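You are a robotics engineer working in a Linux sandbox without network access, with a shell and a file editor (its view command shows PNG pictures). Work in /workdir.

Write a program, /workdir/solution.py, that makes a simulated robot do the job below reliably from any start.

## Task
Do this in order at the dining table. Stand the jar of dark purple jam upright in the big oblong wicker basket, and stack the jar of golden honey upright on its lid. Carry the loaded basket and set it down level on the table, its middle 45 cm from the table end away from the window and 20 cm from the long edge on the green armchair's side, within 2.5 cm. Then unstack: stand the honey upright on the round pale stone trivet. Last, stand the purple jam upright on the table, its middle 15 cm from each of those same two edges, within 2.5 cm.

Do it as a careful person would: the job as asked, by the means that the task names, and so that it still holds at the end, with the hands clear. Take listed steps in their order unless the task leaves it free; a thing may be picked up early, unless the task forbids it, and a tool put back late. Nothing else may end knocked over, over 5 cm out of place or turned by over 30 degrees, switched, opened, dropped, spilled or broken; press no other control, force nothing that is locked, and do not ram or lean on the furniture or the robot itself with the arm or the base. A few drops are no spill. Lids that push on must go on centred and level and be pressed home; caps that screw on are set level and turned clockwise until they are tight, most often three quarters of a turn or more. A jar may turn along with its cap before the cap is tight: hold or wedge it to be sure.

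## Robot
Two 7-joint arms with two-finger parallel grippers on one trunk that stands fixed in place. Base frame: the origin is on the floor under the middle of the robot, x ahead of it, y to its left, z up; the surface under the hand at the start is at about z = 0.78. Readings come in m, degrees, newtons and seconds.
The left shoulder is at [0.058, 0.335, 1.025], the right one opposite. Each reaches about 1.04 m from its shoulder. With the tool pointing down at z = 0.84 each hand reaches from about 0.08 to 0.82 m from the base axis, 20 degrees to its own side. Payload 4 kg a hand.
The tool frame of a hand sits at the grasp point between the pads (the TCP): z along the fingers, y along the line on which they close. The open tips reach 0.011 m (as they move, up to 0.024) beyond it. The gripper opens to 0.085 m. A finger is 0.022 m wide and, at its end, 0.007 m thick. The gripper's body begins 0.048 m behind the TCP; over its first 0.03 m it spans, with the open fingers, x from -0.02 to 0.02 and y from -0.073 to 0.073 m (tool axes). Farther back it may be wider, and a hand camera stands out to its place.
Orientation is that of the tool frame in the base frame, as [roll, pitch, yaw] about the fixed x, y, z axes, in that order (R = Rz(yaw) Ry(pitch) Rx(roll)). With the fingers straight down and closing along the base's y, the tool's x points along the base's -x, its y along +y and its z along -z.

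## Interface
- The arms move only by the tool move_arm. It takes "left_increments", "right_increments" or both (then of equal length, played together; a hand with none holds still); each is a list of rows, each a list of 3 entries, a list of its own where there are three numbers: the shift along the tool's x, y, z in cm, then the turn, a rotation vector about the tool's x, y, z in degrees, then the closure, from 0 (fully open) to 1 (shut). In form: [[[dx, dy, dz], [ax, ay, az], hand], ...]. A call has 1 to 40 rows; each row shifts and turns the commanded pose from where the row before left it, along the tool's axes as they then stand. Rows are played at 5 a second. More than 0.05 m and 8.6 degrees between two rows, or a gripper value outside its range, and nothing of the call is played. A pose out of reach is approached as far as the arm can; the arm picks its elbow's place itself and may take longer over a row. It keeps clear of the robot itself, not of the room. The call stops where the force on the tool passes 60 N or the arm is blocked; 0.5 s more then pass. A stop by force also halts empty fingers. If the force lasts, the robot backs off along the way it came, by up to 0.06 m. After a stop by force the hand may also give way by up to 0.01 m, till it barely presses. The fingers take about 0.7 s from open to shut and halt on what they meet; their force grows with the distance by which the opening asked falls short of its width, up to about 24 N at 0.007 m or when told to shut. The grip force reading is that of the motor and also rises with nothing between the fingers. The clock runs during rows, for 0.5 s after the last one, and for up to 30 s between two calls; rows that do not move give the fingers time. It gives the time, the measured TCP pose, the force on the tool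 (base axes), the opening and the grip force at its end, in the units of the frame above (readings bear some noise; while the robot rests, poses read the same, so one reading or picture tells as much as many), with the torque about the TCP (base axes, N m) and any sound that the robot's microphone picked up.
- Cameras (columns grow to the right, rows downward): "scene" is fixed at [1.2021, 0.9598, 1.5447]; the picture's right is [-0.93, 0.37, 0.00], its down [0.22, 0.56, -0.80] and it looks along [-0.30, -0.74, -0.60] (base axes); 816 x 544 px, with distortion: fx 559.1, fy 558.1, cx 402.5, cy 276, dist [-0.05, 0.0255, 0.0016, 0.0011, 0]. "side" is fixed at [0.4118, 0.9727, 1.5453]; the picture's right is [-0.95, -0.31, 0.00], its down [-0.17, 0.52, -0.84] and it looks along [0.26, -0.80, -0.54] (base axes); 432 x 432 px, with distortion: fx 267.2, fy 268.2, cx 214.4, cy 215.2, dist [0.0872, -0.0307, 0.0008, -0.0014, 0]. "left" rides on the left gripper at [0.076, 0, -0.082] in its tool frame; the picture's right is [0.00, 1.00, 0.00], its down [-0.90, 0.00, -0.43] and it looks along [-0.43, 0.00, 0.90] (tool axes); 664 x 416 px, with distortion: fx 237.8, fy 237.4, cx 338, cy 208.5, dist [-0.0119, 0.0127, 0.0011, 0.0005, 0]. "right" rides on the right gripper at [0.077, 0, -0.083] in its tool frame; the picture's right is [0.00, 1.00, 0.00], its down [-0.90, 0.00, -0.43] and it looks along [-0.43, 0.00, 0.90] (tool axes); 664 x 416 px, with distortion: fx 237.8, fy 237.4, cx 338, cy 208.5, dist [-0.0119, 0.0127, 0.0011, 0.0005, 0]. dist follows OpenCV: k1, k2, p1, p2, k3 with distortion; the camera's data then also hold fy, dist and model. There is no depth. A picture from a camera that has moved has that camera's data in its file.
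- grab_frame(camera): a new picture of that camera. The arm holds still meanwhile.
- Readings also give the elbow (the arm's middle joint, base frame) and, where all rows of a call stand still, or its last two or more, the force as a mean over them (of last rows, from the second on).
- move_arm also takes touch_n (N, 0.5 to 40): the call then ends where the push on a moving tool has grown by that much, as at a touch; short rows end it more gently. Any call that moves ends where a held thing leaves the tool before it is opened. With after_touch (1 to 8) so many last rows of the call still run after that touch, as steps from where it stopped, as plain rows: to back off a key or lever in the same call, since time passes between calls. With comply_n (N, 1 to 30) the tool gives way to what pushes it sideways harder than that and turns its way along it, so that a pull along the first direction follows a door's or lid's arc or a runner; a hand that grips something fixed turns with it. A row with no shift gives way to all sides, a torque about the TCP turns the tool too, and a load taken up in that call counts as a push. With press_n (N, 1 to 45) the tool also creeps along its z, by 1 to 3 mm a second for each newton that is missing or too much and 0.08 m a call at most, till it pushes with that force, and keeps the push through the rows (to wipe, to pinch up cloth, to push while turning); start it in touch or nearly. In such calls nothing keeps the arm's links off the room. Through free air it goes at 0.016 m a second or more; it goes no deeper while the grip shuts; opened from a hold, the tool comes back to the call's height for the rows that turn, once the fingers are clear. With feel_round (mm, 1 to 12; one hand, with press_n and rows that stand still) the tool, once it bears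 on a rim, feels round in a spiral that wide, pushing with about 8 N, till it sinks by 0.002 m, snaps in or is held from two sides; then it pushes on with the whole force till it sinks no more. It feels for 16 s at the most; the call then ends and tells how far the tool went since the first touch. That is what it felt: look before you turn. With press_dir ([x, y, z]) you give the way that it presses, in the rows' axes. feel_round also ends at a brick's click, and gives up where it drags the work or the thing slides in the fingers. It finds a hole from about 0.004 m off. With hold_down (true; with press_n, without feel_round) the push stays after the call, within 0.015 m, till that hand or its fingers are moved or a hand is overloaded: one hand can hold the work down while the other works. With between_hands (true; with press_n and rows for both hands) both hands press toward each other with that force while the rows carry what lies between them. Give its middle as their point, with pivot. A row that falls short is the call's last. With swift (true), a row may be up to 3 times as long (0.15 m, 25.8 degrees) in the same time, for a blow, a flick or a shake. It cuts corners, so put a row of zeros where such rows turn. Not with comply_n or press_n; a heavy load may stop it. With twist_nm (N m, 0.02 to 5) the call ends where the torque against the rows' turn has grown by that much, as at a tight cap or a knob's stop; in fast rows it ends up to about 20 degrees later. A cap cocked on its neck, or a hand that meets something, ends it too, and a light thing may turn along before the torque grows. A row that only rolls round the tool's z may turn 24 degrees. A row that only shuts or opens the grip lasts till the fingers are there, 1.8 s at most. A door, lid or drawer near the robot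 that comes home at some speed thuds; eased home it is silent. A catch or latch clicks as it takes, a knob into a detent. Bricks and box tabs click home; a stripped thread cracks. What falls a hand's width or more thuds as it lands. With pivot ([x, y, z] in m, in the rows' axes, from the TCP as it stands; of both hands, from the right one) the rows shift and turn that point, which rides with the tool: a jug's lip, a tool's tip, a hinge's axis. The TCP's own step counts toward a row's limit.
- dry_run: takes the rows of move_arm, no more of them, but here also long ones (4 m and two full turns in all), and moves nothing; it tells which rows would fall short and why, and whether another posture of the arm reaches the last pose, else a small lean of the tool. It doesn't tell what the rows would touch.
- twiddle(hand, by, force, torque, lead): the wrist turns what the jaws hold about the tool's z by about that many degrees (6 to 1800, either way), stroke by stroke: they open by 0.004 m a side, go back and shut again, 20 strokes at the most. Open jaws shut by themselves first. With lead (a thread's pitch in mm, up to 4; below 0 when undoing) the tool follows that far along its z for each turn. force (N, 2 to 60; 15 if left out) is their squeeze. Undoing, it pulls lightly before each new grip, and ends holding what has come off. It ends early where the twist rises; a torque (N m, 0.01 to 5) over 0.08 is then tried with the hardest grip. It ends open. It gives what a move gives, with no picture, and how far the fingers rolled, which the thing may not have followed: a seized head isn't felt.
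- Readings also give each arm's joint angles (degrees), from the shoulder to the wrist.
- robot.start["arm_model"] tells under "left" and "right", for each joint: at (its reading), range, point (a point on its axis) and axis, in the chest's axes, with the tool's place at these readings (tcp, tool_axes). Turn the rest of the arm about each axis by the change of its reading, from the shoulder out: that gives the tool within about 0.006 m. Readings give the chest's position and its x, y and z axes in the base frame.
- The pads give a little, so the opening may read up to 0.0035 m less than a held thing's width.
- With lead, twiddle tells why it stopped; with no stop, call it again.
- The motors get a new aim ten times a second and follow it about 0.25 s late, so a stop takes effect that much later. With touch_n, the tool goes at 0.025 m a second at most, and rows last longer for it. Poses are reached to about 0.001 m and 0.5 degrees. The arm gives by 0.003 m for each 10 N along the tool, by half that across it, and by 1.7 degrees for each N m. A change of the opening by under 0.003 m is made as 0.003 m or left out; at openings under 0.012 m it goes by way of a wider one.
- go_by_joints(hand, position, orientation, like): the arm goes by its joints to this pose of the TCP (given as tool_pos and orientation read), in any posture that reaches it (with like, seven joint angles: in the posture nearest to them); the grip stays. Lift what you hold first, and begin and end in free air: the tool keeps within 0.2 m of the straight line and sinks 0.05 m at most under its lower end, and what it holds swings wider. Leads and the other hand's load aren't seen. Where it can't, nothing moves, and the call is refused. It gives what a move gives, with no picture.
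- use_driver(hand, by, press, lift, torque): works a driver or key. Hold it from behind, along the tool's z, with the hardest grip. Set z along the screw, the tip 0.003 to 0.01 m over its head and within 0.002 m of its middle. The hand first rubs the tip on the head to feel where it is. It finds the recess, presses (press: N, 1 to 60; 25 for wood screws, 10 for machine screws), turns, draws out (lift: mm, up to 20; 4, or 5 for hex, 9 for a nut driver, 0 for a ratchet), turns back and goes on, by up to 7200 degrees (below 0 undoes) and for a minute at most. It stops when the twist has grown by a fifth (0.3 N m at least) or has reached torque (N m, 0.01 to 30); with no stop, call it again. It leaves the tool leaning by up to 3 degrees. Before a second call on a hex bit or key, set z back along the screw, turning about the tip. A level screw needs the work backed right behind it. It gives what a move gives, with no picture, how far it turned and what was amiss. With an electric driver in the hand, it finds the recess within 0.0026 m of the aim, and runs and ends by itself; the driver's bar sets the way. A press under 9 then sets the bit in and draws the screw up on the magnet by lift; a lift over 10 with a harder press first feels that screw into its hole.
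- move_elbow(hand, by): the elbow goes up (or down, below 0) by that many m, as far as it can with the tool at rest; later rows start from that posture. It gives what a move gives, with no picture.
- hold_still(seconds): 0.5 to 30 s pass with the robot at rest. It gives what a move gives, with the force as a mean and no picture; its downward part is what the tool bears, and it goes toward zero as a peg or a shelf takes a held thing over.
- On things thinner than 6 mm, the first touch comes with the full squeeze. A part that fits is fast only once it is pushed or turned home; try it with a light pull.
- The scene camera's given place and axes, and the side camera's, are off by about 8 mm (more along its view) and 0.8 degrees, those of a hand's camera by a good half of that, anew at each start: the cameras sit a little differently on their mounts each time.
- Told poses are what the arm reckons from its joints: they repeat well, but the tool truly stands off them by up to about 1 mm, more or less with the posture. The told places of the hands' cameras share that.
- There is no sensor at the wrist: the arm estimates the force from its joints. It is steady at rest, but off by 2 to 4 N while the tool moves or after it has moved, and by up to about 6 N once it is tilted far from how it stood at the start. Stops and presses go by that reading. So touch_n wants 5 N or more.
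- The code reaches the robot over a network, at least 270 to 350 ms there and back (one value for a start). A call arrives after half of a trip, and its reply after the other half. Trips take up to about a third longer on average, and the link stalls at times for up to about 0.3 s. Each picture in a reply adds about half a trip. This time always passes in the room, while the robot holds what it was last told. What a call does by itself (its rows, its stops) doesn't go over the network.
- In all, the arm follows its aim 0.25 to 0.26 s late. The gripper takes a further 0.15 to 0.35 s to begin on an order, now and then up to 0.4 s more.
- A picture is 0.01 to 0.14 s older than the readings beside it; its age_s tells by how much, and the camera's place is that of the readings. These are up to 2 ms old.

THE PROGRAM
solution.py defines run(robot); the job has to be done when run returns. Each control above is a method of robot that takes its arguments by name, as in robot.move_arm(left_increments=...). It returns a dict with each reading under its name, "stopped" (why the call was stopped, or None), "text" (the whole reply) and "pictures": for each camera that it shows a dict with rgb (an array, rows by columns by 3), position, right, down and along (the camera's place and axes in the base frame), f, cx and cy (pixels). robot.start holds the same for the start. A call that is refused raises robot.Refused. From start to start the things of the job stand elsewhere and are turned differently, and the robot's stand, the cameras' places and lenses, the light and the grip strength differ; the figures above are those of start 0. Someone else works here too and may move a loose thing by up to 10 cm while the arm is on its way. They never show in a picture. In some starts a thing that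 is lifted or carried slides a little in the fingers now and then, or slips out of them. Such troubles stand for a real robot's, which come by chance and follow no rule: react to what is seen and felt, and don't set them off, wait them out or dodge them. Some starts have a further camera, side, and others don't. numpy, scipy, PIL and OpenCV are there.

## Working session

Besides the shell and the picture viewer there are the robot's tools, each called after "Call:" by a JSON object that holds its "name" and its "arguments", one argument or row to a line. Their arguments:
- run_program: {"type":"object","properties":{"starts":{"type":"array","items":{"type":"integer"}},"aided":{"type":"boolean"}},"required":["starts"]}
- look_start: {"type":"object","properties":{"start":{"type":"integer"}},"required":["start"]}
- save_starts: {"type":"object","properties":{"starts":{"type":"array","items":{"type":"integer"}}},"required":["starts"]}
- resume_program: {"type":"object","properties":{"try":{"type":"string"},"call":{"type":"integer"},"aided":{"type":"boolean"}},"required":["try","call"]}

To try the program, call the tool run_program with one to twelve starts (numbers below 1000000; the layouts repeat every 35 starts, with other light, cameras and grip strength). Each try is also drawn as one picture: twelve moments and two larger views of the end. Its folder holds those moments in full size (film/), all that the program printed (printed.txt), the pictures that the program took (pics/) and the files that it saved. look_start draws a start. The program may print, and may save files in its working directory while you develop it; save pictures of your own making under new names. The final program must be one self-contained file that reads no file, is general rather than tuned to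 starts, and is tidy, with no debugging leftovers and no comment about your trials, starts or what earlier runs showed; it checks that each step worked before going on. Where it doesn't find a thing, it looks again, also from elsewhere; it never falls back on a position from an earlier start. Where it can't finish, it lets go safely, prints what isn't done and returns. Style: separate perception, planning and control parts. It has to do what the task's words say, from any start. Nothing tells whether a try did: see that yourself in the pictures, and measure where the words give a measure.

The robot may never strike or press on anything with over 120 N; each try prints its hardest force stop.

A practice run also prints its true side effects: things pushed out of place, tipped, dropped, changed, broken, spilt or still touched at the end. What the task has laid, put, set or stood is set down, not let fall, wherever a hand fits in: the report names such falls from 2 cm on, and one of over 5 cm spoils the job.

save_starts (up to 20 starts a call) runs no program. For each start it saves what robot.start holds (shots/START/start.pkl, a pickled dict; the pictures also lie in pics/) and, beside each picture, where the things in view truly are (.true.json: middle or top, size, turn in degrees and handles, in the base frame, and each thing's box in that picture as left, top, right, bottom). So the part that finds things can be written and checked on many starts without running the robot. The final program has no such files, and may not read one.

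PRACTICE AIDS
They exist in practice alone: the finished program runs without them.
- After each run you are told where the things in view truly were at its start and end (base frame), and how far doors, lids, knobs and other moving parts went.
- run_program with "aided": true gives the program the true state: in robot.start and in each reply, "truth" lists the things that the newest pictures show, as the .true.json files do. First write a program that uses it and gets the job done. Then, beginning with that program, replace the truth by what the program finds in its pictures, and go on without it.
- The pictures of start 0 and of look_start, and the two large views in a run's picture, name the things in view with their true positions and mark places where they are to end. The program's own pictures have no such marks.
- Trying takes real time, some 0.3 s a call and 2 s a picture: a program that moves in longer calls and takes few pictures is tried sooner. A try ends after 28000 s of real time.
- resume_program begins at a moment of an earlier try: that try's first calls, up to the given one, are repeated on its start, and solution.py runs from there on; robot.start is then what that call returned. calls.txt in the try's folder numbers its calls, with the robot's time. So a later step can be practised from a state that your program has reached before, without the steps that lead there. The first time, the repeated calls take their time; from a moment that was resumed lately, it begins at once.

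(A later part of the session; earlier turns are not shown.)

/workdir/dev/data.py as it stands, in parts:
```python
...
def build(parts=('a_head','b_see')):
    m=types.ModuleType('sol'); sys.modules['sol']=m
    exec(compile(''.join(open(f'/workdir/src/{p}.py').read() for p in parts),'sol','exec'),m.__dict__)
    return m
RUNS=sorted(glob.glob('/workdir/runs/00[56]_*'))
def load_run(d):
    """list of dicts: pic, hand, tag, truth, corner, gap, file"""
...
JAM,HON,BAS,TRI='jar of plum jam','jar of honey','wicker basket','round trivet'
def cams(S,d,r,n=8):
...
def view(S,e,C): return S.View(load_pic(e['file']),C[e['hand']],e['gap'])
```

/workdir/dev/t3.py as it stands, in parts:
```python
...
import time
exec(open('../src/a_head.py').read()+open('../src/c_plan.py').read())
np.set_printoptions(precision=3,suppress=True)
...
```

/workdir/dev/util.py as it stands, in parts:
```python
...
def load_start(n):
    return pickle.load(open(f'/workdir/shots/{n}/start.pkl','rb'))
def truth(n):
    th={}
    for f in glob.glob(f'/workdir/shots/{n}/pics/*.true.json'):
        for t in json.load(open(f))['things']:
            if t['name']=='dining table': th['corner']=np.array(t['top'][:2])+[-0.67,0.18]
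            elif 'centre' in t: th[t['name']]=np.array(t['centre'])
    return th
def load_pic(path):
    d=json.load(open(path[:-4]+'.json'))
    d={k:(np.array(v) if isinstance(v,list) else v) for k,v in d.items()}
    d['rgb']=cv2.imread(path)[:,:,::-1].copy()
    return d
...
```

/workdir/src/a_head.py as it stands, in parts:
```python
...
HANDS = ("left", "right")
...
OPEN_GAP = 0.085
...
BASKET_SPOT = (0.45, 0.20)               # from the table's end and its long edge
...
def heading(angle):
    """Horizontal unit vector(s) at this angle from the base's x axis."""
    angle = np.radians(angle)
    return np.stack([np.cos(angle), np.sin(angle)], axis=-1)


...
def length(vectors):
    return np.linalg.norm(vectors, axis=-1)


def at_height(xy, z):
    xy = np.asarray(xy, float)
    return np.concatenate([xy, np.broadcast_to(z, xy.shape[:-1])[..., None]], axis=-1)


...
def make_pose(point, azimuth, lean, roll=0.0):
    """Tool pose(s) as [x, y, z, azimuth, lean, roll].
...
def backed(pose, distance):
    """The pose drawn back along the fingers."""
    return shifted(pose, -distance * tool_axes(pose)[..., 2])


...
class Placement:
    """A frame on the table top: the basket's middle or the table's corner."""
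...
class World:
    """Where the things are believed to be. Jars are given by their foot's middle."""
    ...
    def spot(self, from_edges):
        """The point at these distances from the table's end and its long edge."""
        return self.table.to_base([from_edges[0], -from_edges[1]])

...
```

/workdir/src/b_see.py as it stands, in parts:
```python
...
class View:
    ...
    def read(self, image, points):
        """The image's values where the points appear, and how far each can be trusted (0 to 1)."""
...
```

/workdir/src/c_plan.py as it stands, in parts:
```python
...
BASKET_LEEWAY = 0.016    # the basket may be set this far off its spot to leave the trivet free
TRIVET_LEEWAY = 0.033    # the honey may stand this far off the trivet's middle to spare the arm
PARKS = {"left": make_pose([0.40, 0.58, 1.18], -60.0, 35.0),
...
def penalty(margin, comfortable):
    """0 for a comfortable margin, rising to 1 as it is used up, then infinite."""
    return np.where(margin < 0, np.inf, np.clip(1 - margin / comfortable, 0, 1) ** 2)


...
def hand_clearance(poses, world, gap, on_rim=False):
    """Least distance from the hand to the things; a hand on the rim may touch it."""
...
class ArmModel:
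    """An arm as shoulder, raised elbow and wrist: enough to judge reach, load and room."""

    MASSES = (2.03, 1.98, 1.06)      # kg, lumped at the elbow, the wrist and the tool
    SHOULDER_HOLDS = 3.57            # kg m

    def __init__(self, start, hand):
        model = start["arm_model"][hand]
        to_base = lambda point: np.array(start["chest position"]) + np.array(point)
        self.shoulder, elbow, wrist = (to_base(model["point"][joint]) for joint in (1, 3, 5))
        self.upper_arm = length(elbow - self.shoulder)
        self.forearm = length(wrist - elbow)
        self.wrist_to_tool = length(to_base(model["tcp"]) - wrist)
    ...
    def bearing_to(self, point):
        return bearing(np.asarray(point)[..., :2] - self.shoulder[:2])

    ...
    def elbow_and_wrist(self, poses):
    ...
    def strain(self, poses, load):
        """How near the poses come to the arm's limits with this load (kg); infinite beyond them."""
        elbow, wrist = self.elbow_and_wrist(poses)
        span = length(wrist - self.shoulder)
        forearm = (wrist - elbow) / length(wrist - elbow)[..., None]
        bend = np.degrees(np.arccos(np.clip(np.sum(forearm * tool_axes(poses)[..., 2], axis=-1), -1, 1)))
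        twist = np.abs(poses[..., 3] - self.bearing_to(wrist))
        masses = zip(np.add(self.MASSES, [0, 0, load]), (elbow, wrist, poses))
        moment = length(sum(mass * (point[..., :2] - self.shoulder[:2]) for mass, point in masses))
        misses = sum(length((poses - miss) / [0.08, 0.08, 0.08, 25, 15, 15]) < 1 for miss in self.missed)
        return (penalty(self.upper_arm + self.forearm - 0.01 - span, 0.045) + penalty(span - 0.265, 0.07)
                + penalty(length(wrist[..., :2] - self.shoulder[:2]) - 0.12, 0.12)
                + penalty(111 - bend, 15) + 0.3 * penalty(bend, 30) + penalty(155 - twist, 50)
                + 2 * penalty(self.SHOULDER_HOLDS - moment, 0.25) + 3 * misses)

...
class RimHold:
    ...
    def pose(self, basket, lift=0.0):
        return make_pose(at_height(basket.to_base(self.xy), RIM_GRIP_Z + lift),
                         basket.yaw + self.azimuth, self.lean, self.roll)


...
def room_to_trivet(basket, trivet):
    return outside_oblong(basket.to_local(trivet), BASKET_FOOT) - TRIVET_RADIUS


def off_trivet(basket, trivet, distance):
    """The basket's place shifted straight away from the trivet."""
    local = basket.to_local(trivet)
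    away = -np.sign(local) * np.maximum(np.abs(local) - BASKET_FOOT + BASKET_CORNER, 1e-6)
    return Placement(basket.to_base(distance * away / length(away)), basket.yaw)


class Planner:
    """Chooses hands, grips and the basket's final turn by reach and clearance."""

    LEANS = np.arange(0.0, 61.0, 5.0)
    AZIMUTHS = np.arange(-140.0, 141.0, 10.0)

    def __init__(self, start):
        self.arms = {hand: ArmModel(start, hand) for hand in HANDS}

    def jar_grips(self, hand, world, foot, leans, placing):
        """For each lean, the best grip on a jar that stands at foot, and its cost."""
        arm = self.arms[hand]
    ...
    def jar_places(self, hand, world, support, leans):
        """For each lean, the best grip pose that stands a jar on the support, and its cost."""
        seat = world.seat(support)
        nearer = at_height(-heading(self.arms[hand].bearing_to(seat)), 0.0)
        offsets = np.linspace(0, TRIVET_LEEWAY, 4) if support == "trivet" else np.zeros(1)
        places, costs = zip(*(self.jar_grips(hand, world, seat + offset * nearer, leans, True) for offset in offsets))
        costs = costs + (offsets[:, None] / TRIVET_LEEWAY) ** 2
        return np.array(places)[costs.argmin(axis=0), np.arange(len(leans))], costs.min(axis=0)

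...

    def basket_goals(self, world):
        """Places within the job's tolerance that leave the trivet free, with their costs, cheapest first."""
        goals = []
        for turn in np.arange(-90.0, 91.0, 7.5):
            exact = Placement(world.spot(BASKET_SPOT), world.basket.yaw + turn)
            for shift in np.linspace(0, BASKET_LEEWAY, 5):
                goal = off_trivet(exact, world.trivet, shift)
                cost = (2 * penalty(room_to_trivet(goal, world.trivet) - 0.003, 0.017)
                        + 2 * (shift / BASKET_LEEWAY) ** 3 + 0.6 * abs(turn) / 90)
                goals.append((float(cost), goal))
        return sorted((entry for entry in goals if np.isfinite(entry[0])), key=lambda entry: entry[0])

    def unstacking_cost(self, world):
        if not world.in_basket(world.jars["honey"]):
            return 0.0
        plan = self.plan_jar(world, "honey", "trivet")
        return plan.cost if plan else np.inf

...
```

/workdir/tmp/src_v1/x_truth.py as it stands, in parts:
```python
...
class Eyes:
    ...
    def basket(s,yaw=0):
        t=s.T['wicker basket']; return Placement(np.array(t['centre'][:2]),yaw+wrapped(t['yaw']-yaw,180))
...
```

```bash
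cd /workdir/src; python - <<'EOF'
c=open('c_plan.py').read()
old=c[c.index('    def basket_goals('):c.index('    def unstacking_cost')]
new='''    def basket_goals(self, world):
        """For each final turn, the best place near the spot that leaves the trivet free; cheapest first."""
        goals, shifts = [], np.linspace(0, BASKET_LEEWAY, 9)
        for turn in np.arange(-90.0, 91.0, 7.5):
            exact = Placement(world.spot(BASKET_SPOT), world.basket.yaw + turn)
            room = room_to_trivet(exact, world.trivet) + shifts
            costs = 2 * penalty(room - 0.003, 0.017) + 2 * (shifts / BASKET_LEEWAY) ** 2 + 0.6 * abs(turn) / 90
            goals.append((costs.min(), off_trivet(exact, world.trivet, shifts[costs.argmin()])))
        return sorted(goals, key=lambda entry: entry[0])

'''
c=c.replace(old,new)
c=c.replace('LEANS = np.arange(0.0, 61.0, 5.0)','LEANS = np.arange(0.0, 66.0, 5.0)')
c=c.replace('TRIVET_LEEWAY = 0.033 ','TRIVET_LEEWAY = 0.048 ')
c=c.replace('np.linspace(0, TRIVET_LEEWAY, 4)','np.linspace(0, TRIVET_LEEWAY, 5)')
c=c.replace('costs = costs + (offsets[:, None] / TRIVET_LEEWAY) ** 2','costs = costs + 1.5 * (offsets[:, None] / TRIVET_LEEWAY) ** 3')
c=c.replace('''                + 2 * penalty(self.SHOULDER_HOLDS - moment, 0.25) + 3 * misses)''','''                + 3 * penalty(self.SHOULDER_HOLDS - moment, 0.25) + 3 * misses)''')
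c=c.replace('SHOULDER_HOLDS = 3.57 ','SHOULDER_HOLDS = 3.59 ')
open('c_plan.py','w').write(c)
EOF
cd ../dev; python t4.py
```

```text
0 r 0.00 l20 az52>24 | l 0.00 l20 az-12>-40 | carry 4.86 yaw 52 sh 0.000 room 0.031 m3.37 [0.06  0.117] | l 4.37 l40 az0>-28 off 0.036 m3.53 | r 0.04 l25 az36>37 3.5s
1 r 0.01 l15 az49>13 | l 0.03 l30 az-20>-47 | carry 0.45 yaw 0 sh 0.000 room 0.065 m3.22 [-0.06   0.117] | r 0.44 l50 az18>6 off 0.012 m3.38 | r 0.02 l20 az38>51 3.6s
2 l 0.01 l20 az-3>-40 | l 0.05 l15 az-42>-40 | carry 1.26 yaw 38 sh 0.000 room 0.069 m3.30 [0.12  0.117] | l 1.00 l50 az4>1 off 0.024 m3.43 | r 0.03 l25 az41>44 5.0s
3 r 0.03 l10 az62>14 | l 0.00 l20 az-25>-58 | carry 1.53 yaw -68 sh 0.000 room 0.023 m3.13 [-0.09   0.117] | l 0.98 l40 az-6>-28 off 0.000 m3.41 | r 0.02 l20 az35>39 2.4s
4 r 0.03 l15 az66>35 | l 0.01 l15 az-7>-51 | carry 1.33 yaw 52 sh 0.002 room 0.018 m3.06 [0.172 0.   ] | l 0.86 l30 az-17>-28 off 0.024 m3.29 | r 0.03 l25 az41>44 1.9s
5 l 0.01 l15 az-11>-54 | l 0.02 l15 az-50>-54 | carry 2.68 yaw -75 sh 0.000 room 0.058 m3.21 [-0.09   0.117] | l 1.82 l50 az-2>-39 off 0.024 m3.47 | r 0.01 l20 az38>51 6.0s
6 l 0.08 l5 az-22>-64 | l 0.00 l20 az-12>-64 | carry 1.87 yaw -75 sh 0.000 room 0.060 m3.23 [-0.09   0.117] | l 0.94 l45 az-2>-37 off 0.024 m3.44 | r 0.01 l20 az38>52 5.1s
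7 l 0.03 l15 az-34>-56 | l 0.01 l20 az-10>-56 | carry 0.53 yaw 45 sh 0.000 room 0.043 m3.19 [0.172 0.   ] | r 0.14 l35 az41>24 off 0.012 m3.34 | r 0.03 l25 az41>44 2.0s
8 r 0.01 l15 az62>23 | l 0.00 l20 az-7>-47 | carry 1.00 yaw 45 sh 0.002 room 0.016 m3.24 [0.06  0.117] | r 0.42 l50 az21>57 off 0.012 m3.37 | r 0.03 l25 az41>44 1.3s
9 l 0.01 l15 az-2>-45 | l 0.01 l15 az-26>-45 | carry 0.74 yaw 38 sh 0.002 room 0.018 m3.00 [0.12  0.117] | r 0.43 l50 az21>46 off 0.012 m3.37 | r 0.03 l25 az41>44 1.8s
10 l 0.02 l15 az-7>-53 | l 0.00 l20 az-2>-53 | carry 2.22 yaw 60 sh 0.010 room 0.010 m3.18 [ 0.172 -0.06 ] | l 0.34 l25 az-16>-19 off 0.012 m3.24 | r 0.03 l25 az42>44 0.8s
11 l 0.02 l15 az-4>-53 | l 0.01 l15 az-32>-53 | carry 1.52 yaw 45 sh 0.000 room 0.067 m3.30 [0.172 0.   ] | l 1.07 l45 az3>1 off 0.024 m3.44 | r 0.03 l25 az41>44 5.8s
12 l 0.02 l15 az-20>-59 | l 0.01 l25 az-11>-59 | carry 0.63 yaw 38 sh 0.002 room 0.019 m3.23 [0.172 0.   ] | r 0.13 l35 az41>45 off 0.012 m3.28 | r 0.03 l25 az41>44 1.2s
13 r 0.03 l20 az60>28 | l 0.05 l25 az-17>-36 | carry 0.58 yaw 0 sh 0.000 room 0.065 m3.07 [0.03  0.117] | r 0.58 l50 az21>9 off 0.024 m3.37 | r 0.03 l25 az41>44 4.9s
14 l 0.02 l15 az-1>-50 | l 0.00 l20 az-8>-50 | carry 5.79 yaw 38 sh 0.002 room 0.020 m3.11 [0.12  0.117] | r 5.34 l65 az26>43 off 0.048 m3.57 | r 0.03 l25 az36>37 5.2s
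15 l 0.03 l15 az-47>-38 | l 0.00 l20 az-11>-38 | carry 0.88 yaw 0 sh 0.000 room 0.065 m3.11 [0.09  0.117] | r 0.87 l60 az24>12 off 0.024 m3.39 | r 0.06 l30 az44>46 5.7s
16 r 0.04 l20 az24>12 | l 0.00 l20 az-17>-42 | carry 1.66 yaw 30 sh 0.000 room 0.042 m3.27 [0.12  0.117] | r 1.45 l65 az31>24 off 0.024 m3.45 | r 0.03 l25 az41>44 5.5s
17 l 0.00 l20 az-2>-46 | l 0.01 l25 az-13>-46 | carry 0.57 yaw 0 sh 0.000 room 0.065 m3.07 [0.03  0.117] | r 0.57 l50 az21>9 off 0.024 m3.37 | r 0.03 l25 az41>44 5.2s
18 r 0.02 l20 az57>11 | l 0.02 l20 az-45>-47 | carry 2.96 yaw 45 sh 0.000 room 0.027 m3.19 [0.172 0.06 ] | r 2.51 l65 az29>45 off 0.036 m3.47 | r 0.07 l30 az39>40 2.5s
19 r 0.03 l15 az58>36 | l 0.00 l20 az-17>-49 | carry 1.80 yaw 82 sh 0.004 room 0.016 m3.04 [ 0.172 -0.06 ] | l 0.55 l25 az-17>-12 off 0.024 m3.27 | r 0.03 l25 az41>44 2.0s
20 l 0.01 l20 az-22>-44 | l 0.00 l20 az-10>-54 | carry 3.70 yaw 68 sh 0.008 room 0.011 m3.11 [0.172 0.   ] | l 1.86 l35 az-10>-19 off 0.024 m3.41 | r 0.03 l25 az36>37 1.7s
21 l 0.04 l10 az-47>-62 | l 0.02 l15 az8>-62 | carry 3.21 yaw 68 sh 0.012 room 0.006 m3.18 [ 0.172 -0.06 ] | l 0.24 l25 az-16>-18 off 0.012 m3.22 | r 0.03 l25 az42>44 0.8s
22 l 0.01 l15 az-12>-52 | r 0.01 l15 az53>37 | carry 0.48 yaw 45 sh 0.000 room 0.034 m3.18 [0.172 0.   ] | l 0.10 l35 az8>2 off 0.000 m3.27 | r 0.06 l30 az44>46 1.5s
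23 l 0.03 l15 az12>-44 | l 0.02 l15 az-42>-44 | NO CARRY 25
24 l 0.07 l15 az-74>-54 | l 0.00 l20 az-24>-54 | carry 1.95 yaw 52 sh 0.002 room 0.017 m3.11 [0.172 0.   ] | l 1.43 l35 az-7>-34 off 0.024 m3.36 | r 0.03 l25 az41>44 2.7s
```

```bash
cd /workdir; cat dev/m1.py dev/m2.py src/x_exp.py; cut -c1-230 runs/007_start14/printed.txt | head -50; cut -c1-230 runs/008_start2/printed.txt | head -70
```

```text
from data import *
from scipy.spatial.transform import Rotation as R
for d in RUNS:
    best={}
    for l in open(d+'/printed.txt'):
        m=re.match(r'  #(\d+) \S+ (\w) n\d+ (\[.*?\]) (\[.*?\]) F (\[.*?\]) M \[.*?\] g (\S+) (\S+) J (\[.*?\])',l)
        if not m: continue
        h=m[2]; p,o,F,J=[np.array(eval(m[k])) for k in(3,4,5,8)]; g=float(m[6])
        load=0.87 if g<0.02 else 0.55 if 0.06<g<0.07 else 0
        if not load: continue
        s=1 if h=='r' else -1; sh=np.array([0.058,-0.335*s]); a=np.radians(s*J[0]); u=np.array([np.cos(a),np.sin(a)])
        w=p-0.3095*R.from_euler('xyz',o,degrees=True).as_matrix()[:,2]
        mom=2.03*0.4208*np.sin(np.radians(J[1]))+1.98*(w[:2]-sh)@u+(1.06+load)*(p[:2]-sh)@u
        if mom>best.get(load,(0,))[0]: best[load]=(round(mom,2),m[1],h,round(np.linalg.norm(p[:2]-sh),3),p[2],F[2],J[2])
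    print(d[-8:],best)
from data import *
for d in RUNS:
    last={}; prev=''; held=False
    L=open(d+'/printed.txt').read().split('\n')
    for i,l in enumerate(L):
        if l.startswith('  #'):
            prev=l; g=float(re.search(r' g (\S+)',l)[1]); held=g<0.075
        m=re.match(r' +T (.*?) (\[.*\]) (\S+) (\S+)',l)
        if m:
            p=np.array(eval(m[2]))
            if m[1] in last and not held and np.linalg.norm(p-last[m[1]])>0.012: print(d[-8:],m[1],last[m[1]],p,m[3],'|',prev[:70])
            last[m[1]]=p
def run(robot):
    np.set_printoptions(precision=4, suppress=True, linewidth=200)
    r=robot.start
    def show(r,t): print(t,r['left_tool_pos'],r['left_orientation'],[round(a) for a in r['left_joint angles']],r['left_elbow'],r['stopped'])
    R=Rotation.from_euler('xyz',r['left_orientation'],degrees=True).as_matrix()
    def step(d,n): return [[(100*R.T@np.array(d)/n).tolist(),[0,0,0],1.0]]*n
    r=robot.move_arm(left_increments=step([0,0,-0.10],10)); show(r,'down')
    for k in range(9):
        r=robot.move_arm(left_increments=step([0.0075,-0.0027,0],3))
        r=robot.hold_still(seconds=1.0); show(r,k)
        if r['left_tool_pos'][2]<0.89: break
start [0.7921, -0.0553, 1.007] [-179.9, -60.0, 33.1] [-1.3, -2.5, -8.5] [33, 43, 33, 87, 72, -34, -76] [0.3041, -0.1778, 1.3321] None
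every row is in reach
-7 [0.8902, 0.0086, 1.0035] [-180.0, -59.9, 33.2] [-2.2, -2.8, -7.4] [32, 57, 36, 57, 90, -32, -108] [0.3659, -0.149, 1.25] None
-6 [0.8987, 0.014, 1.0035] [-179.9, -60.0, 33.2] [0.3, -1.5, -7.6] [32, 59, 36, 54, 92, -33, -111] [0.3711, -0.147, 1.2408] None
  hold [0.8985, 0.0141, 1.0037] [-179.9, -60.0, 33.1] [0.1, -1.4, -7.8] [32, 58, 36, 54, 92, -33, -111] [0.3711, -0.147, 1.2408] None
-5 [0.9072, 0.0195, 1.0034] [-180.0, -60.0, 33.2] [-1.2, -2.1, -6.2] [31, 60, 38, 51, 94, -33, -115] [0.3769, -0.1451, 1.2299] None
  hold [0.9064, 0.0199, 1.0038] [-179.9, -60.0, 33.1] [-0.8, -1.7, -7.6] [31, 60, 37, 51, 94, -33, -115] [0.377, -0.1451, 1.2309] None
-4 [0.9148, 0.0254, 1.0033] [180.0, -59.9, 33.2] [-0.4, -2.4, -6.5] [31, 62, 39, 47, 95, -34, -118] [0.3829, -0.1441, 1.2199] None
  hold [0.9152, 0.0256, 1.0042] [-179.9, -60.0, 33.1] [-1.4, -2.6, -5.7] [31, 62, 39, 47, 95, -34, -119] [0.3829, -0.1441, 1.2199] None
-3 [0.9235, 0.0311, 1.0031] [-179.9, -59.9, 33.1] [-0.6, -1.9, -6.1] [30, 64, 40, 43, 97, -35, -123] [0.39, -0.1441, 1.208] None
  hold [0.9233, 0.0314, 1.0029] [-179.9, -59.9, 33.1] [-0.6, -1.5, -6.3] [30, 64, 40, 43, 97, -35, -123] [0.39, -0.1431, 1.2079] None
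-2 [0.9314, 0.0357, 0.9883] [-179.8, -59.1, 33.1] [-2.3, 0.4, -6.4] [30, 66, 41, 39, 98, -36, -127] [0.3989, -0.1429, 1.1889] None
  hold [0.9213, 0.0299, 0.873] [-179.3, -52.4, 32.7] [-0.8, -0.6, -5.9] [30, 73, 40, 39, 98, -35, -126] [0.4141, -0.135, 1.1421] stopped (right hand): the arm was blocked; the commanded pose is now the measured one
time_s: 238.2
left_tool_pos: [0.4003, 0.5798, 1.1794]
left_orientation: [179.8, -35.0, -59.8]
left_contact_force: [-2.0, -1.1, -0.8]
left_mean force: [-1.37, -1.03, -0.07]
left_moment: [0.22, 0.13, 0.06]
left_finger_gap: 0.0851
left_grasp_force: 0.1
left_joint angles: [-71.2, 24.4, -22.8, 63.1, -24.5, 105.4, 104.9]
left_elbow: [0.1099, 0.4938, 1.4088]
right_tool_pos: [0.9213, 0.0299, 0.873]
right_orientation: [-179.3, -52.4, 32.7]
right_contact_force: [-0.8, -0.6, -5.9]
right_mean force: [-1.03, -1.52, -5.39]
right_moment: [0.38, -0.37, -0.08]
right_finger_gap: 0.0663
right_grasp_force: 43.1
right_joint angles: [29.8, 73.3, 40.3, 39.4, 98.4, -34.8, -125.5]
right_elbow: [0.4141, -0.135, 1.1421]
chest position: [0.0002, -0.0, 1.0248]
chest axes: [[1.0, 0.0, 0.0], [0.0, 1.0, 0.0], [0.0, 0.0, 1.0]]
stops so far: 1
stopped (right hand): the arm was blocked; the commanded pose is now the measured one
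down [0.9033, 0.0303, 0.9058] [-179.8, -49.8, -9.5] [20, 62, -9, 49, 44, 24, -44] [0.412, 0.2081, 1.2199] None
0 [0.9117, 0.0275, 0.907] [-179.9, -49.9, -9.4] [20, 64, -10, 46, 43, 26, -42] [0.4181, 0.2089, 1.2103] None
1 [0.9187, 0.0251, 0.9053] [-179.9, -49.7, -9.5] [19, 66, -12, 43, 42, 28, -40] [0.423, 0.208, 1.2] None
2 [0.9219, 0.0238, 0.8712] [-179.3, -47.7, -9.9] [19, 70, -13, 39, 42, 30, -38] [0.4331, 0.205, 1.1739] None
```

```bash
cd /workdir/dev; python - <<'EOF'
from util import *
import numpy as np
np.set_printoptions(precision=3,suppress=True)
for n in range(25):
    t=truth(n); print(n,t['corner'],t['round trivet'][:2],'rel',t['round trivet'][:2]-t['corner'],'dL %.3f dR %.3f'%(np.linalg.norm(t['round trivet'][:2]-[.058,.335]),np.linalg.norm(t['round trivet'][:2]-[.058,-.335])),'bas',t['wicker basket'][:2])
s=load_start(0); m=s['arm_model']['left']
for k,v in m.items(): print(k,v)
EOF
```

```text
0 [0.23 0.31] [0.924 0.049] rel [ 0.694 -0.261] dL 0.912 dR 0.947 bas [ 0.577 -0.108]
1 [0.18 0.31] [ 0.9 -0.1] rel [ 0.72 -0.41] dL 0.948 dR 0.874 bas [ 0.582 -0.216]
2 [0.18 0.36] [0.904 0.031] rel [ 0.724 -0.329] dL 0.899 dR 0.922 bas [ 0.595 -0.116]
3 [0.18 0.26] [0.867 0.071] rel [ 0.687 -0.189] dL 0.851 dR 0.905 bas [ 0.421 -0.242]
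4 [0.18 0.36] [0.839 0.078] rel [ 0.659 -0.282] dL 0.822 dR 0.883 bas [ 0.358 -0.041]
5 [0.18 0.31] [0.914 0.048] rel [ 0.734 -0.262] dL 0.903 dR 0.938 bas [ 0.441 -0.179]
6 [0.18 0.31] [0.906 0.084] rel [ 0.726 -0.226] dL 0.884 dR 0.946 bas [ 0.328 -0.217]
7 [0.18 0.36] [0.825 0.012] rel [ 0.645 -0.348] dL 0.832 dR 0.842 bas [ 0.361 -0.113]
8 [0.18 0.36] [0.824 0.051] rel [ 0.644 -0.309] dL 0.817 dR 0.858 bas [ 0.499 -0.145]
9 [0.18 0.36] [0.838 0.047] rel [ 0.658 -0.313] dL 0.831 dR 0.869 bas [ 0.513 -0.117]
10 [0.18 0.36] [0.81  0.071] rel [ 0.63  -0.289] dL 0.797 dR 0.855 bas [ 0.384 -0.092]
11 [0.18 0.36] [0.894 0.047] rel [ 0.714 -0.313] dL 0.884 dR 0.919 bas [ 0.426 -0.142]
12 [0.18 0.36] [0.798 0.016] rel [ 0.618 -0.344] dL 0.806 dR 0.819 bas [ 0.339 -0.132]
13 [0.18 0.36] [ 0.9  -0.05] rel [ 0.72 -0.41] dL 0.926 dR 0.889 bas [0.371 0.005]
14 [0.23 0.31] [0.948 0.047] rel [ 0.718 -0.263] dL 0.935 dR 0.969 bas [ 0.494 -0.181]
15 [0.18 0.41] [0.9 0. ] rel [ 0.72 -0.41] dL 0.906 dR 0.906 bas [ 0.59  -0.085]
16 [0.18 0.36] [0.902 0.042] rel [ 0.722 -0.318] dL 0.893 dR 0.924 bas [ 0.573 -0.128]
17 [0.18 0.36] [ 0.9  -0.05] rel [ 0.72 -0.41] dL 0.926 dR 0.889 bas [ 0.49  -0.111]
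18 [0.23 0.36] [0.902 0.061] rel [ 0.672 -0.299] dL 0.887 dR 0.932 bas [ 0.46  -0.091]
19 [0.18 0.36] [0.845 0.168] rel [ 0.665 -0.192] dL 0.805 dR 0.934 bas [ 0.369 -0.02 ]
20 [0.23 0.31] [0.874 0.049] rel [ 0.644 -0.261] dL 0.865 dR 0.902 bas [ 0.388 -0.109]
21 [0.18 0.36] [0.809 0.084] rel [ 0.629 -0.276] dL 0.792 dR 0.860 bas [ 0.324 -0.162]
22 [0.18 0.41] [0.827 0.076] rel [ 0.647 -0.334] dL 0.811 dR 0.872 bas [ 0.389 -0.089]
23 [0.23 0.36] [0.96  0.108] rel [ 0.73  -0.252] dL 0.930 dR 1.005 bas [ 0.53 -0.12]
24 [0.18 0.36] [0.879 0.131] rel [ 0.699 -0.229] dL 0.846 dR 0.944 bas [ 0.385 -0.111]
at [-21.2, 8.09, -43.98, 81.18, 5.61, 92.84, 157.92]
range [[-175.0, 175.0], [-126.0, 126.0], [-175.0, 175.0], [2.0, 145.0], [-175.0, 175.0], [-117.0, 117.0], [-175.0, 175.0]]
point [[0.06, 0.33, -0.1284], [0.0581, 0.335, 0.0], [0.0834, 0.3517, 0.2083], [0.1085, 0.3565, 0.4172], [0.2988, 0.272, 0.4286], [0.3967, 0.2318, 0.4341], [0.397, 0.2315, 0.2667]]
axis [[0.0, 0.0, -1.0], [-0.3616, 0.9323, 0.0], [0.1312, 0.0509, 0.9901], [0.3808, 0.9195, -0.0977], [0.9246, -0.3774, 0.0518], [0.3779, 0.9258, -0.0002], [0.0021, -0.001, -1.0]]
slides [False, False, False, False, False, False, False]
tcp [0.3973, 0.2314, 0.1246]
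tool_axes [[-1.0, 0.0023, -0.0021], [0.0023, 1.0, -0.001], [0.0021, -0.001, -1.0]]
```

```bash
cd /workdir; ls runs/006_start5/film runs/004_start0/film; python - <<'EOF'
import cv2,numpy as np
a=cv2.imread('/workdir/shots/0/pics/000_scene.png')
b=cv2.imread('/workdir/shots/5/pics/000_scene.png')
c=cv2.imread('/workdir/shots/12/pics/000_scene.png')
ims=[cv2.resize(np.clip(255*(i[0:200,470:780]/255.)**0.6,0,255).astype(np.uint8),None,fx=2.2,fy=2.2,interpolation=cv2.INTER_CUBIC) for i in (a,b)]
cv2.imwrite('/workdir/tmp/g.png',np.hstack(ims))
EOF
```

```text
runs/004_start0/film:
00_0s.png
01_21s.png
02_39s.png
03_57s.png
04_74s.png
05_85s.png
06_97s.png
07_111s.png
08_125s.png
09_150s.png
10_170s.png
11_186s.png

runs/006_start5/film:
00_0s.png
01_24s.png
02_38s.png
03_57s.png
04_77s.png
05_87s.png
06_109s.png
07_128s.png
08_165s.png
09_205s.png
10_235s.png
11_263s.png
```

View /workdir/tmp/g.png

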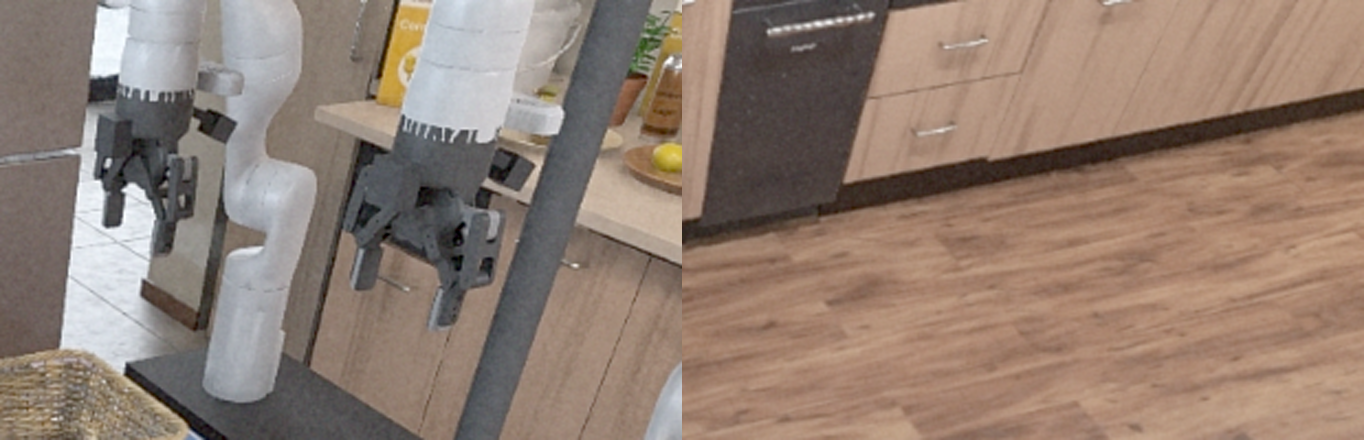

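```bash
cd /workdir/dev; cat > t5.py <<'EOF'
from util import *
import time,sys
from data import build
S=build(('a_head','c_plan')); globals().update({k:v for k,v in S.__dict__.items() if k[0]!='_'})
np.set_printoptions(precision=3,suppress=True)
def mom(a,pose,load):
    e,w=a.elbow_and_wrist(pose); return length(2.03*(e-a.shoulder)[...,:2]+1.98*(w-a.shoulder)[...,:2]+(1.06+load)*(pose[...,:3]-a.shoulder)[...,:2])
for n in (0,14,23,18,5):
    s=load_start(n); t=truth(n); P=Planner(s)
    w=World(Placement(t['corner'],0.),None,t['round trivet'][:2],{})
    offs=np.concatenate([[[0,0]]]+[r*heading(np.arange(90,271,22.5)) for r in (0.024,0.036,0.048)])
    for grip in (0.07,0.078):
      for yaw in (-90,-75,-60,-45,0,30,45,60,75):
        line=f'{n} g{grip} yaw {yaw:4d}'
        for sh in (0,0.012):
            w.basket=off_trivet(Placement(w.spot(BASKET_SPOT),yaw),w.trivet,sh)
            for h in HANDS:
                a=P.arms[h]; seat=at_height(w.trivet+offs,0.799+grip)[:,None,None]
                g=make_pose(seat,a.bearing_to(w.trivet)+np.arange(-50,51,5.)[None,:,None],np.arange(20,71,2.5)[None,None,:])
                c=hand_clearance(np.array([g,backed(g,.028),backed(g,.057),backed(g,.085)]),w,OPEN_GAP).min(0); m=np.where(c>0.004,mom(a,g,.55),9)
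                k=np.unravel_index(m.argmin(),m.shape)
                line+=f' | sh{sh} {h[0]} m{m[k]:.2f} off{offs[k[0]]} az{g[k][3]-a.bearing_to(w.trivet):4.0f} l{g[k][4]:.0f}' if m[k]<3.62 else f' | sh{sh} {h[0]} -'
        print(line,flush=True)
EOF
python t5.py 2>&1 | head -60
```

```text
0 g0.07 yaw  -90 | sh0 l m3.51 off[-0.044  0.018] az  10 l38 | sh0 r - | sh0.012 l m3.55 off[-0.044  0.018] az -15 l35 | sh0.012 r m3.60 off[-0.018 -0.044] az  20 l55
0 g0.07 yaw  -75 | sh0 l m3.56 off[-0.034  0.034] az  20 l38 | sh0 r - | sh0.012 l m3.52 off[-0.018  0.044] az -25 l52 | sh0.012 r -
0 g0.07 yaw  -60 | sh0 l - | sh0 r - | sh0.012 l m3.59 off[0.    0.048] az -20 l50 | sh0.012 r -
0 g0.07 yaw  -45 | sh0 l - | sh0 r - | sh0.012 l - | sh0.012 r m3.61 off[-0.    -0.048] az  20 l70
0 g0.07 yaw    0 | sh0 l - | sh0 r - | sh0.012 l - | sh0.012 r -
0 g0.07 yaw   30 | sh0 l - | sh0 r m3.48 off[-0.018 -0.044] az   5 l70 | sh0.012 l - | sh0.012 r m3.45 off[-0.034 -0.034] az  10 l70
0 g0.07 yaw   45 | sh0 l m3.56 off[-0.044 -0.018] az -10 l38 | sh0 r m3.47 off[-0.034 -0.034] az  15 l70 | sh0.012 l m3.53 off[-0.048  0.   ] az -15 l38 | sh0.012 r m3.45 off[-0.034 -0.034] az  10 l70
0 g0.07 yaw   60 | sh0 l m3.49 off[-0.044  0.018] az   0 l38 | sh0 r m3.49 off[-0.034 -0.034] az  15 l62 | sh0.012 l m3.53 off[-0.044  0.018] az   0 l35 | sh0.012 r m3.46 off[-0.034 -0.034] az  10 l65
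0 g0.07 yaw   75 | sh0 l m3.53 off[-0.044  0.018] az   0 l35 | sh0 r m3.55 off[-0.018 -0.044] az  15 l60 | sh0.012 l m3.56 off[-0.044  0.018] az   0 l32 | sh0.012 r m3.52 off[-0.034 -0.034] az  20 l60
0 g0.078 yaw  -90 | sh0 l m3.42 off[-0.044  0.018] az  10 l45 | sh0 r m3.59 off[-0.044 -0.018] az -15 l45 | sh0.012 l m3.47 off[-0.044  0.018] az  10 l40 | sh0.012 r m3.57 off[-0.018 -0.044] az  20 l60
0 g0.078 yaw  -75 | sh0 l m3.50 off[-0.034  0.034] az  20 l42 | sh0 r - | sh0.012 l m3.49 off[-0.018  0.044] az -20 l52 | sh0.012 r m3.60 off[-0.044 -0.018] az -10 l42
0 g0.078 yaw  -60 | sh0 l - | sh0 r - | sh0.012 l m3.55 off[0.    0.048] az -20 l55 | sh0.012 r -
0 g0.078 yaw  -45 | sh0 l m3.62 off[-0.022  0.009] az  10 l38 | sh0 r - | sh0.012 l m3.59 off[-0.033  0.014] az  10 l35 | sh0.012 r m3.61 off[-0.    -0.048] az  20 l70
0 g0.078 yaw    0 | sh0 l m3.61 off[0.    0.048] az  15 l42 | sh0 r - | sh0.012 l m3.57 off[-0.014  0.033] az  15 l42 | sh0.012 r -
0 g0.078 yaw   30 | sh0 l m3.58 off[-0.018  0.044] az   5 l38 | sh0 r m3.48 off[-0.018 -0.044] az   5 l70 | sh0.012 l m3.55 off[-0.034  0.034] az  -5 l35 | sh0.012 r m3.44 off[-0.034 -0.034] az  10 l70
0 g0.078 yaw   45 | sh0 l m3.50 off[-0.044 -0.018] az -20 l45 | sh0 r m3.46 off[-0.034 -0.034] az  10 l65 | sh0.012 l m3.48 off[-0.048  0.   ] az -20 l42 | sh0.012 r m3.44 off[-0.034 -0.034] az   5 l68
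0 g0.078 yaw   60 | sh0 l m3.42 off[-0.044  0.018] az -10 l45 | sh0 r m3.46 off[-0.034 -0.034] az  10 l62 | sh0.012 l m3.46 off[-0.044  0.018] az   0 l40 | sh0.012 r m3.45 off[-0.034 -0.034] az  10 l68
0 g0.078 yaw   75 | sh0 l m3.43 off[-0.044  0.018] az   0 l42 | sh0 r m3.53 off[-0.034 -0.034] az  20 l58 | sh0.012 l m3.49 off[-0.044  0.018] az   0 l38 | sh0.012 r m3.50 off[-0.034 -0.034] az  20 l65
14 g0.07 yaw  -90 | sh0 l m3.58 off[-0.018  0.044] az -15 l48 | sh0 r - | sh0.012 l m3.54 off[-0.034  0.034] az -20 l48 | sh0.012 r -
14 g0.07 yaw  -75 | sh0 l m3.55 off[-0.018  0.044] az -15 l50 | sh0 r - | sh0.012 l m3.51 off[-0.034  0.034] az -25 l55 | sh0.012 r -
14 g0.07 yaw  -60 | sh0 l m3.61 off[0.    0.048] az -20 l58 | sh0 r - | sh0.012 l m3.56 off[-0.018  0.044] az -10 l48 | sh0.012 r -
14 g0.07 yaw  -45 | sh0 l - | sh0 r - | sh0.012 l - | sh0.012 r -
14 g0.07 yaw    0 | sh0 l - | sh0 r - | sh0.012 l m3.60 off[-0.034  0.034] az  10 l38 | sh0.012 r -
14 g0.07 yaw   30 | sh0 l - | sh0 r m3.53 off[-0.034 -0.034] az  10 l70 | sh0.012 l - | sh0.012 r m3.52 off[-0.034 -0.034] az   5 l70
14 g0.07 yaw   45 | sh0 l m3.61 off[-0.048  0.   ] az  -5 l35 | sh0 r m3.53 off[-0.034 -0.034] az   5 l68 | sh0.012 l m3.58 off[-0.044 -0.018] az  25 l50 | sh0.012 r m3.51 off[-0.044 -0.018] az  10 l70
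14 g0.07 yaw   60 | sh0 l m3.61 off[-0.048  0.   ] az   5 l35 | sh0 r m3.54 off[-0.034 -0.034] az  10 l68 | sh0.012 l m3.59 off[-0.048  0.   ] az  10 l38 | sh0.012 r m3.53 off[-0.034 -0.034] az   5 l68
14 g0.07 yaw   75 | sh0 l m3.60 off[-0.044  0.018] az   0 l35 | sh0 r m3.58 off[-0.034 -0.034] az  15 l60 | sh0.012 l m3.57 off[-0.044  0.018] az   0 l38 | sh0.012 r m3.56 off[-0.034 -0.034] az  15 l65
14 g0.078 yaw  -90 | sh0 l m3.54 off[-0.044  0.018] az -10 l40 | sh0 r m3.62 off[-0.034 -0.034] az  20 l58 | sh0.012 l m3.51 off[-0.034  0.034] az -15 l48 | sh0.012 r m3.59 off[-0.034 -0.034] az  20 l62
14 g0.078 yaw  -75 | sh0 l m3.53 off[-0.034  0.034] az -25 l52 | sh0 r - | sh0.012 l m3.49 off[-0.034  0.034] az -15 l50 | sh0.012 r -
14 g0.078 yaw  -60 | sh0 l m3.57 off[0.    0.048] az -10 l55 | sh0 r - | sh0.012 l m3.53 off[-0.018  0.044] az -15 l52 | sh0.012 r -
14 g0.078 yaw  -45 | sh0 l m3.59 off[-0.044  0.018] az  15 l38 | sh0 r - | sh0.012 l m3.61 off[-0.018  0.044] az  15 l42 | sh0.012 r -
14 g0.078 yaw    0 | sh0 l m3.58 off[-0.018  0.044] az  15 l45 | sh0 r - | sh0.012 l m3.54 off[-0.034  0.034] az  10 l42 | sh0.012 r -
14 g0.078 yaw   30 | sh0 l - | sh0 r m3.53 off[-0.034 -0.034] az  10 l70 | sh0.012 l m3.56 off[-0.048  0.   ] az -15 l40 | sh0.012 r m3.52 off[-0.034 -0.034] az   5 l70
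14 g0.078 yaw   45 | sh0 l m3.52 off[-0.048  0.   ] az -10 l42 | sh0 r m3.52 off[-0.034 -0.034] az   5 l70 | sh0.012 l m3.53 off[-0.044  0.018] az -15 l42 | sh0.012 r m3.50 off[-0.044 -0.018] az   5 l68
14 g0.078 yaw   60 | sh0 l m3.56 off[-0.044  0.018] az   0 l38 | sh0 r m3.53 off[-0.034 -0.034] az  10 l70 | sh0.012 l m3.54 off[-0.048  0.   ] az   0 l40 | sh0.012 r m3.51 off[-0.044 -0.018] az  10 l68
14 g0.078 yaw   75 | sh0 l m3.56 off[-0.034  0.034] az  -5 l40 | sh0 r m3.57 off[-0.034 -0.034] az  15 l62 | sh0.012 l m3.53 off[-0.044  0.018] az   0 l40 | sh0.012 r m3.54 off[-0.034 -0.034] az  15 l70
23 g0.07 yaw  -90 | sh0 l m3.56 off[-0.034  0.034] az -10 l42 | sh0 r - | sh0.012 l m3.51 off[-0.044  0.018] az -20 l48 | sh0.012 r -
23 g0.07 yaw  -75 | sh0 l m3.54 off[-0.034  0.034] az -25 l52 | sh0 r - | sh0.012 l m3.50 off[-0.044  0.018] az -25 l52 | sh0.012 r -
23 g0.07 yaw  -60 | sh0 l m3.57 off[-0.018  0.044] az -15 l50 | sh0 r - | sh0.012 l m3.52 off[-0.018  0.044] az -15 l58 | sh0.012 r -
23 g0.07 yaw  -45 | sh0 l - | sh0 r - | sh0.012 l - | sh0.012 r -
23 g0.07 yaw    0 | sh0 l m3.61 off[-0.034  0.034] az   5 l38 | sh0 r - | sh0.012 l m3.57 off[-0.044  0.018] az   5 l38 | sh0.012 r -
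23 g0.07 yaw   30 | sh0 l - | sh0 r - | sh0.012 l - | sh0.012 r -
23 g0.07 yaw   45 | sh0 l m3.61 off[-0.034 -0.034] az  15 l48 | sh0 r - | sh0.012 l m3.56 off[-0.044 -0.018] az  25 l52 | sh0.012 r -
23 g0.07 yaw   60 | sh0 l m3.60 off[-0.044 -0.018] az  25 l48 | sh0 r - | sh0.012 l m3.54 off[-0.044 -0.018] az  15 l48 | sh0.012 r -
23 g0.07 yaw   75 | sh0 l m3.60 off[-0.044  0.018] az  15 l38 | sh0 r - | sh0.012 l m3.54 off[-0.044  0.018] az   5 l40 | sh0.012 r -
23 g0.078 yaw  -90 | sh0 l m3.53 off[-0.034  0.034] az -10 l45 | sh0 r - | sh0.012 l m3.48 off[-0.034  0.034] az -10 l50 | sh0.012 r -
23 g0.078 yaw  -75 | sh0 l m3.51 off[-0.034  0.034] az -20 l52 | sh0 r - | sh0.012 l m3.48 off[-0.034  0.034] az -15 l52 | sh0.012 r -
23 g0.078 yaw  -60 | sh0 l m3.53 off[-0.018  0.044] az -15 l55 | sh0 r - | sh0.012 l m3.50 off[-0.018  0.044] az -15 l60 | sh0.012 r -
23 g0.078 yaw  -45 | sh0 l - | sh0 r - | sh0.012 l m3.56 off[-0.034  0.034] az  15 l42 | sh0.012 r -
23 g0.078 yaw    0 | sh0 l m3.55 off[-0.034  0.034] az  10 l42 | sh0 r - | sh0.012 l m3.51 off[-0.044  0.018] az   5 l42 | sh0.012 r -
23 g0.078 yaw   30 | sh0 l m3.60 off[-0.044 -0.018] az -15 l40 | sh0 r - | sh0.012 l m3.54 off[-0.048  0.   ] az  -5 l40 | sh0.012 r -
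23 g0.078 yaw   45 | sh0 l m3.54 off[-0.044  0.018] az -15 l42 | sh0 r - | sh0.012 l m3.54 off[-0.044  0.018] az  -5 l40 | sh0.012 r -
23 g0.078 yaw   60 | sh0 l m3.56 off[-0.048  0.   ] az  10 l40 | sh0 r - | sh0.012 l m3.52 off[-0.044 -0.018] az  15 l50 | sh0.012 r -
23 g0.078 yaw   75 | sh0 l m3.54 off[-0.044  0.018] az   0 l40 | sh0 r - | sh0.012 l m3.51 off[-0.044  0.018] az   0 l42 | sh0.012 r -
18 g0.07 yaw  -90 | sh0 l m3.42 off[-0.034  0.034] az  15 l38 | sh0 r m3.61 off[-0.    -0.048] az   5 l48 | sh0.012 l m3.40 off[-0.044  0.018] az  15 l38 | sh0.012 r m3.55 off[-0.    -0.048] az   5 l55
18 g0.07 yaw  -75 | sh0 l m3.57 off[-0.018  0.044] az  30 l35 | sh0 r - | sh0.012 l m3.49 off[-0.018  0.044] az  20 l38 | sh0.012 r -
18 g0.07 yaw  -60 | sh0 l - | sh0 r m3.58 off[-0.    -0.048] az  25 l70 | sh0.012 l - | sh0.012 r m3.52 off[-0.    -0.048] az  15 l70
18 g0.07 yaw  -45 | sh0 l - | sh0 r m3.55 off[-0.    -0.048] az  20 l70 | sh0.012 l m3.58 off[-0.034 -0.034] az -25 l35 | sh0.012 r m3.48 off[-0.018 -0.044] az  20 l70
18 g0.07 yaw    0 | sh0 l - | sh0 r m3.55 off[-0.    -0.048] az  20 l70 | sh0.012 l - | sh0.012 r m3.55 off[-0.    -0.048] az  20 l70
18 g0.07 yaw   30 | sh0 l m3.49 off[-0.018 -0.044] az  15 l52 | sh0 r m3.38 off[-0.034 -0.034] az   5 l70 | sh0.012 l m3.44 off[-0.034 -0.034] az  15 l48 | sh0.012 r m3.36 off[-0.044 -0.018] az   5 l70
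```

```bash
cd /workdir/dev; python - <<'EOF'
from data import *
from util import proj
S=build()
ims=[]
for d in RUNS:
    r=load_run(d); C=cams(S,d,r)
    for e in r[8:]:
        if e['tag'] not in('rim','rim after','near','lifted','peek'): continue
        p=load_pic(e['file']); c=np.array(e['truth'][HON][:3]); to=p['position']-c
        if np.linalg.norm(to[:2])/to[2]>1.1 and 0.15<np.linalg.norm(to)<0.26:
            v=view(S,e,C); n=to[:2]/np.linalg.norm(to[:2]); side=np.array([-n[1],n[0]])
            U,Z=np.meshgrid(np.arange(-0.06,0.06,0.0004),np.arange(0.11,-0.01,-0.0004))
            P=S.at_height(c[:2]+U[...,None]*side+0.033*n,c[2]-0.047+Z)
            ch=[v.read(v.rgb[...,k],P) for k in (2,1,0)]
            if ch[0][1].mean()<0.9: continue
            im=np.stack([x[0] for x in ch],-1).astype(np.uint8).copy()
            for z in (0.06,0.07,0.08,0.094): cv2.line(im,(0,int((0.11-z)/0.0004)),(40,int((0.11-z)/0.0004)),(0,255,0))
            ims.append(im)
print(len(ims)); ims=ims[:8]
while len(ims)<8: ims.append(ims[0]*0)
cv2.imwrite('../tmp/g.png',np.vstack([np.hstack(ims[:4]),np.hstack(ims[4:8])]))
EOF
```

```text
6
```

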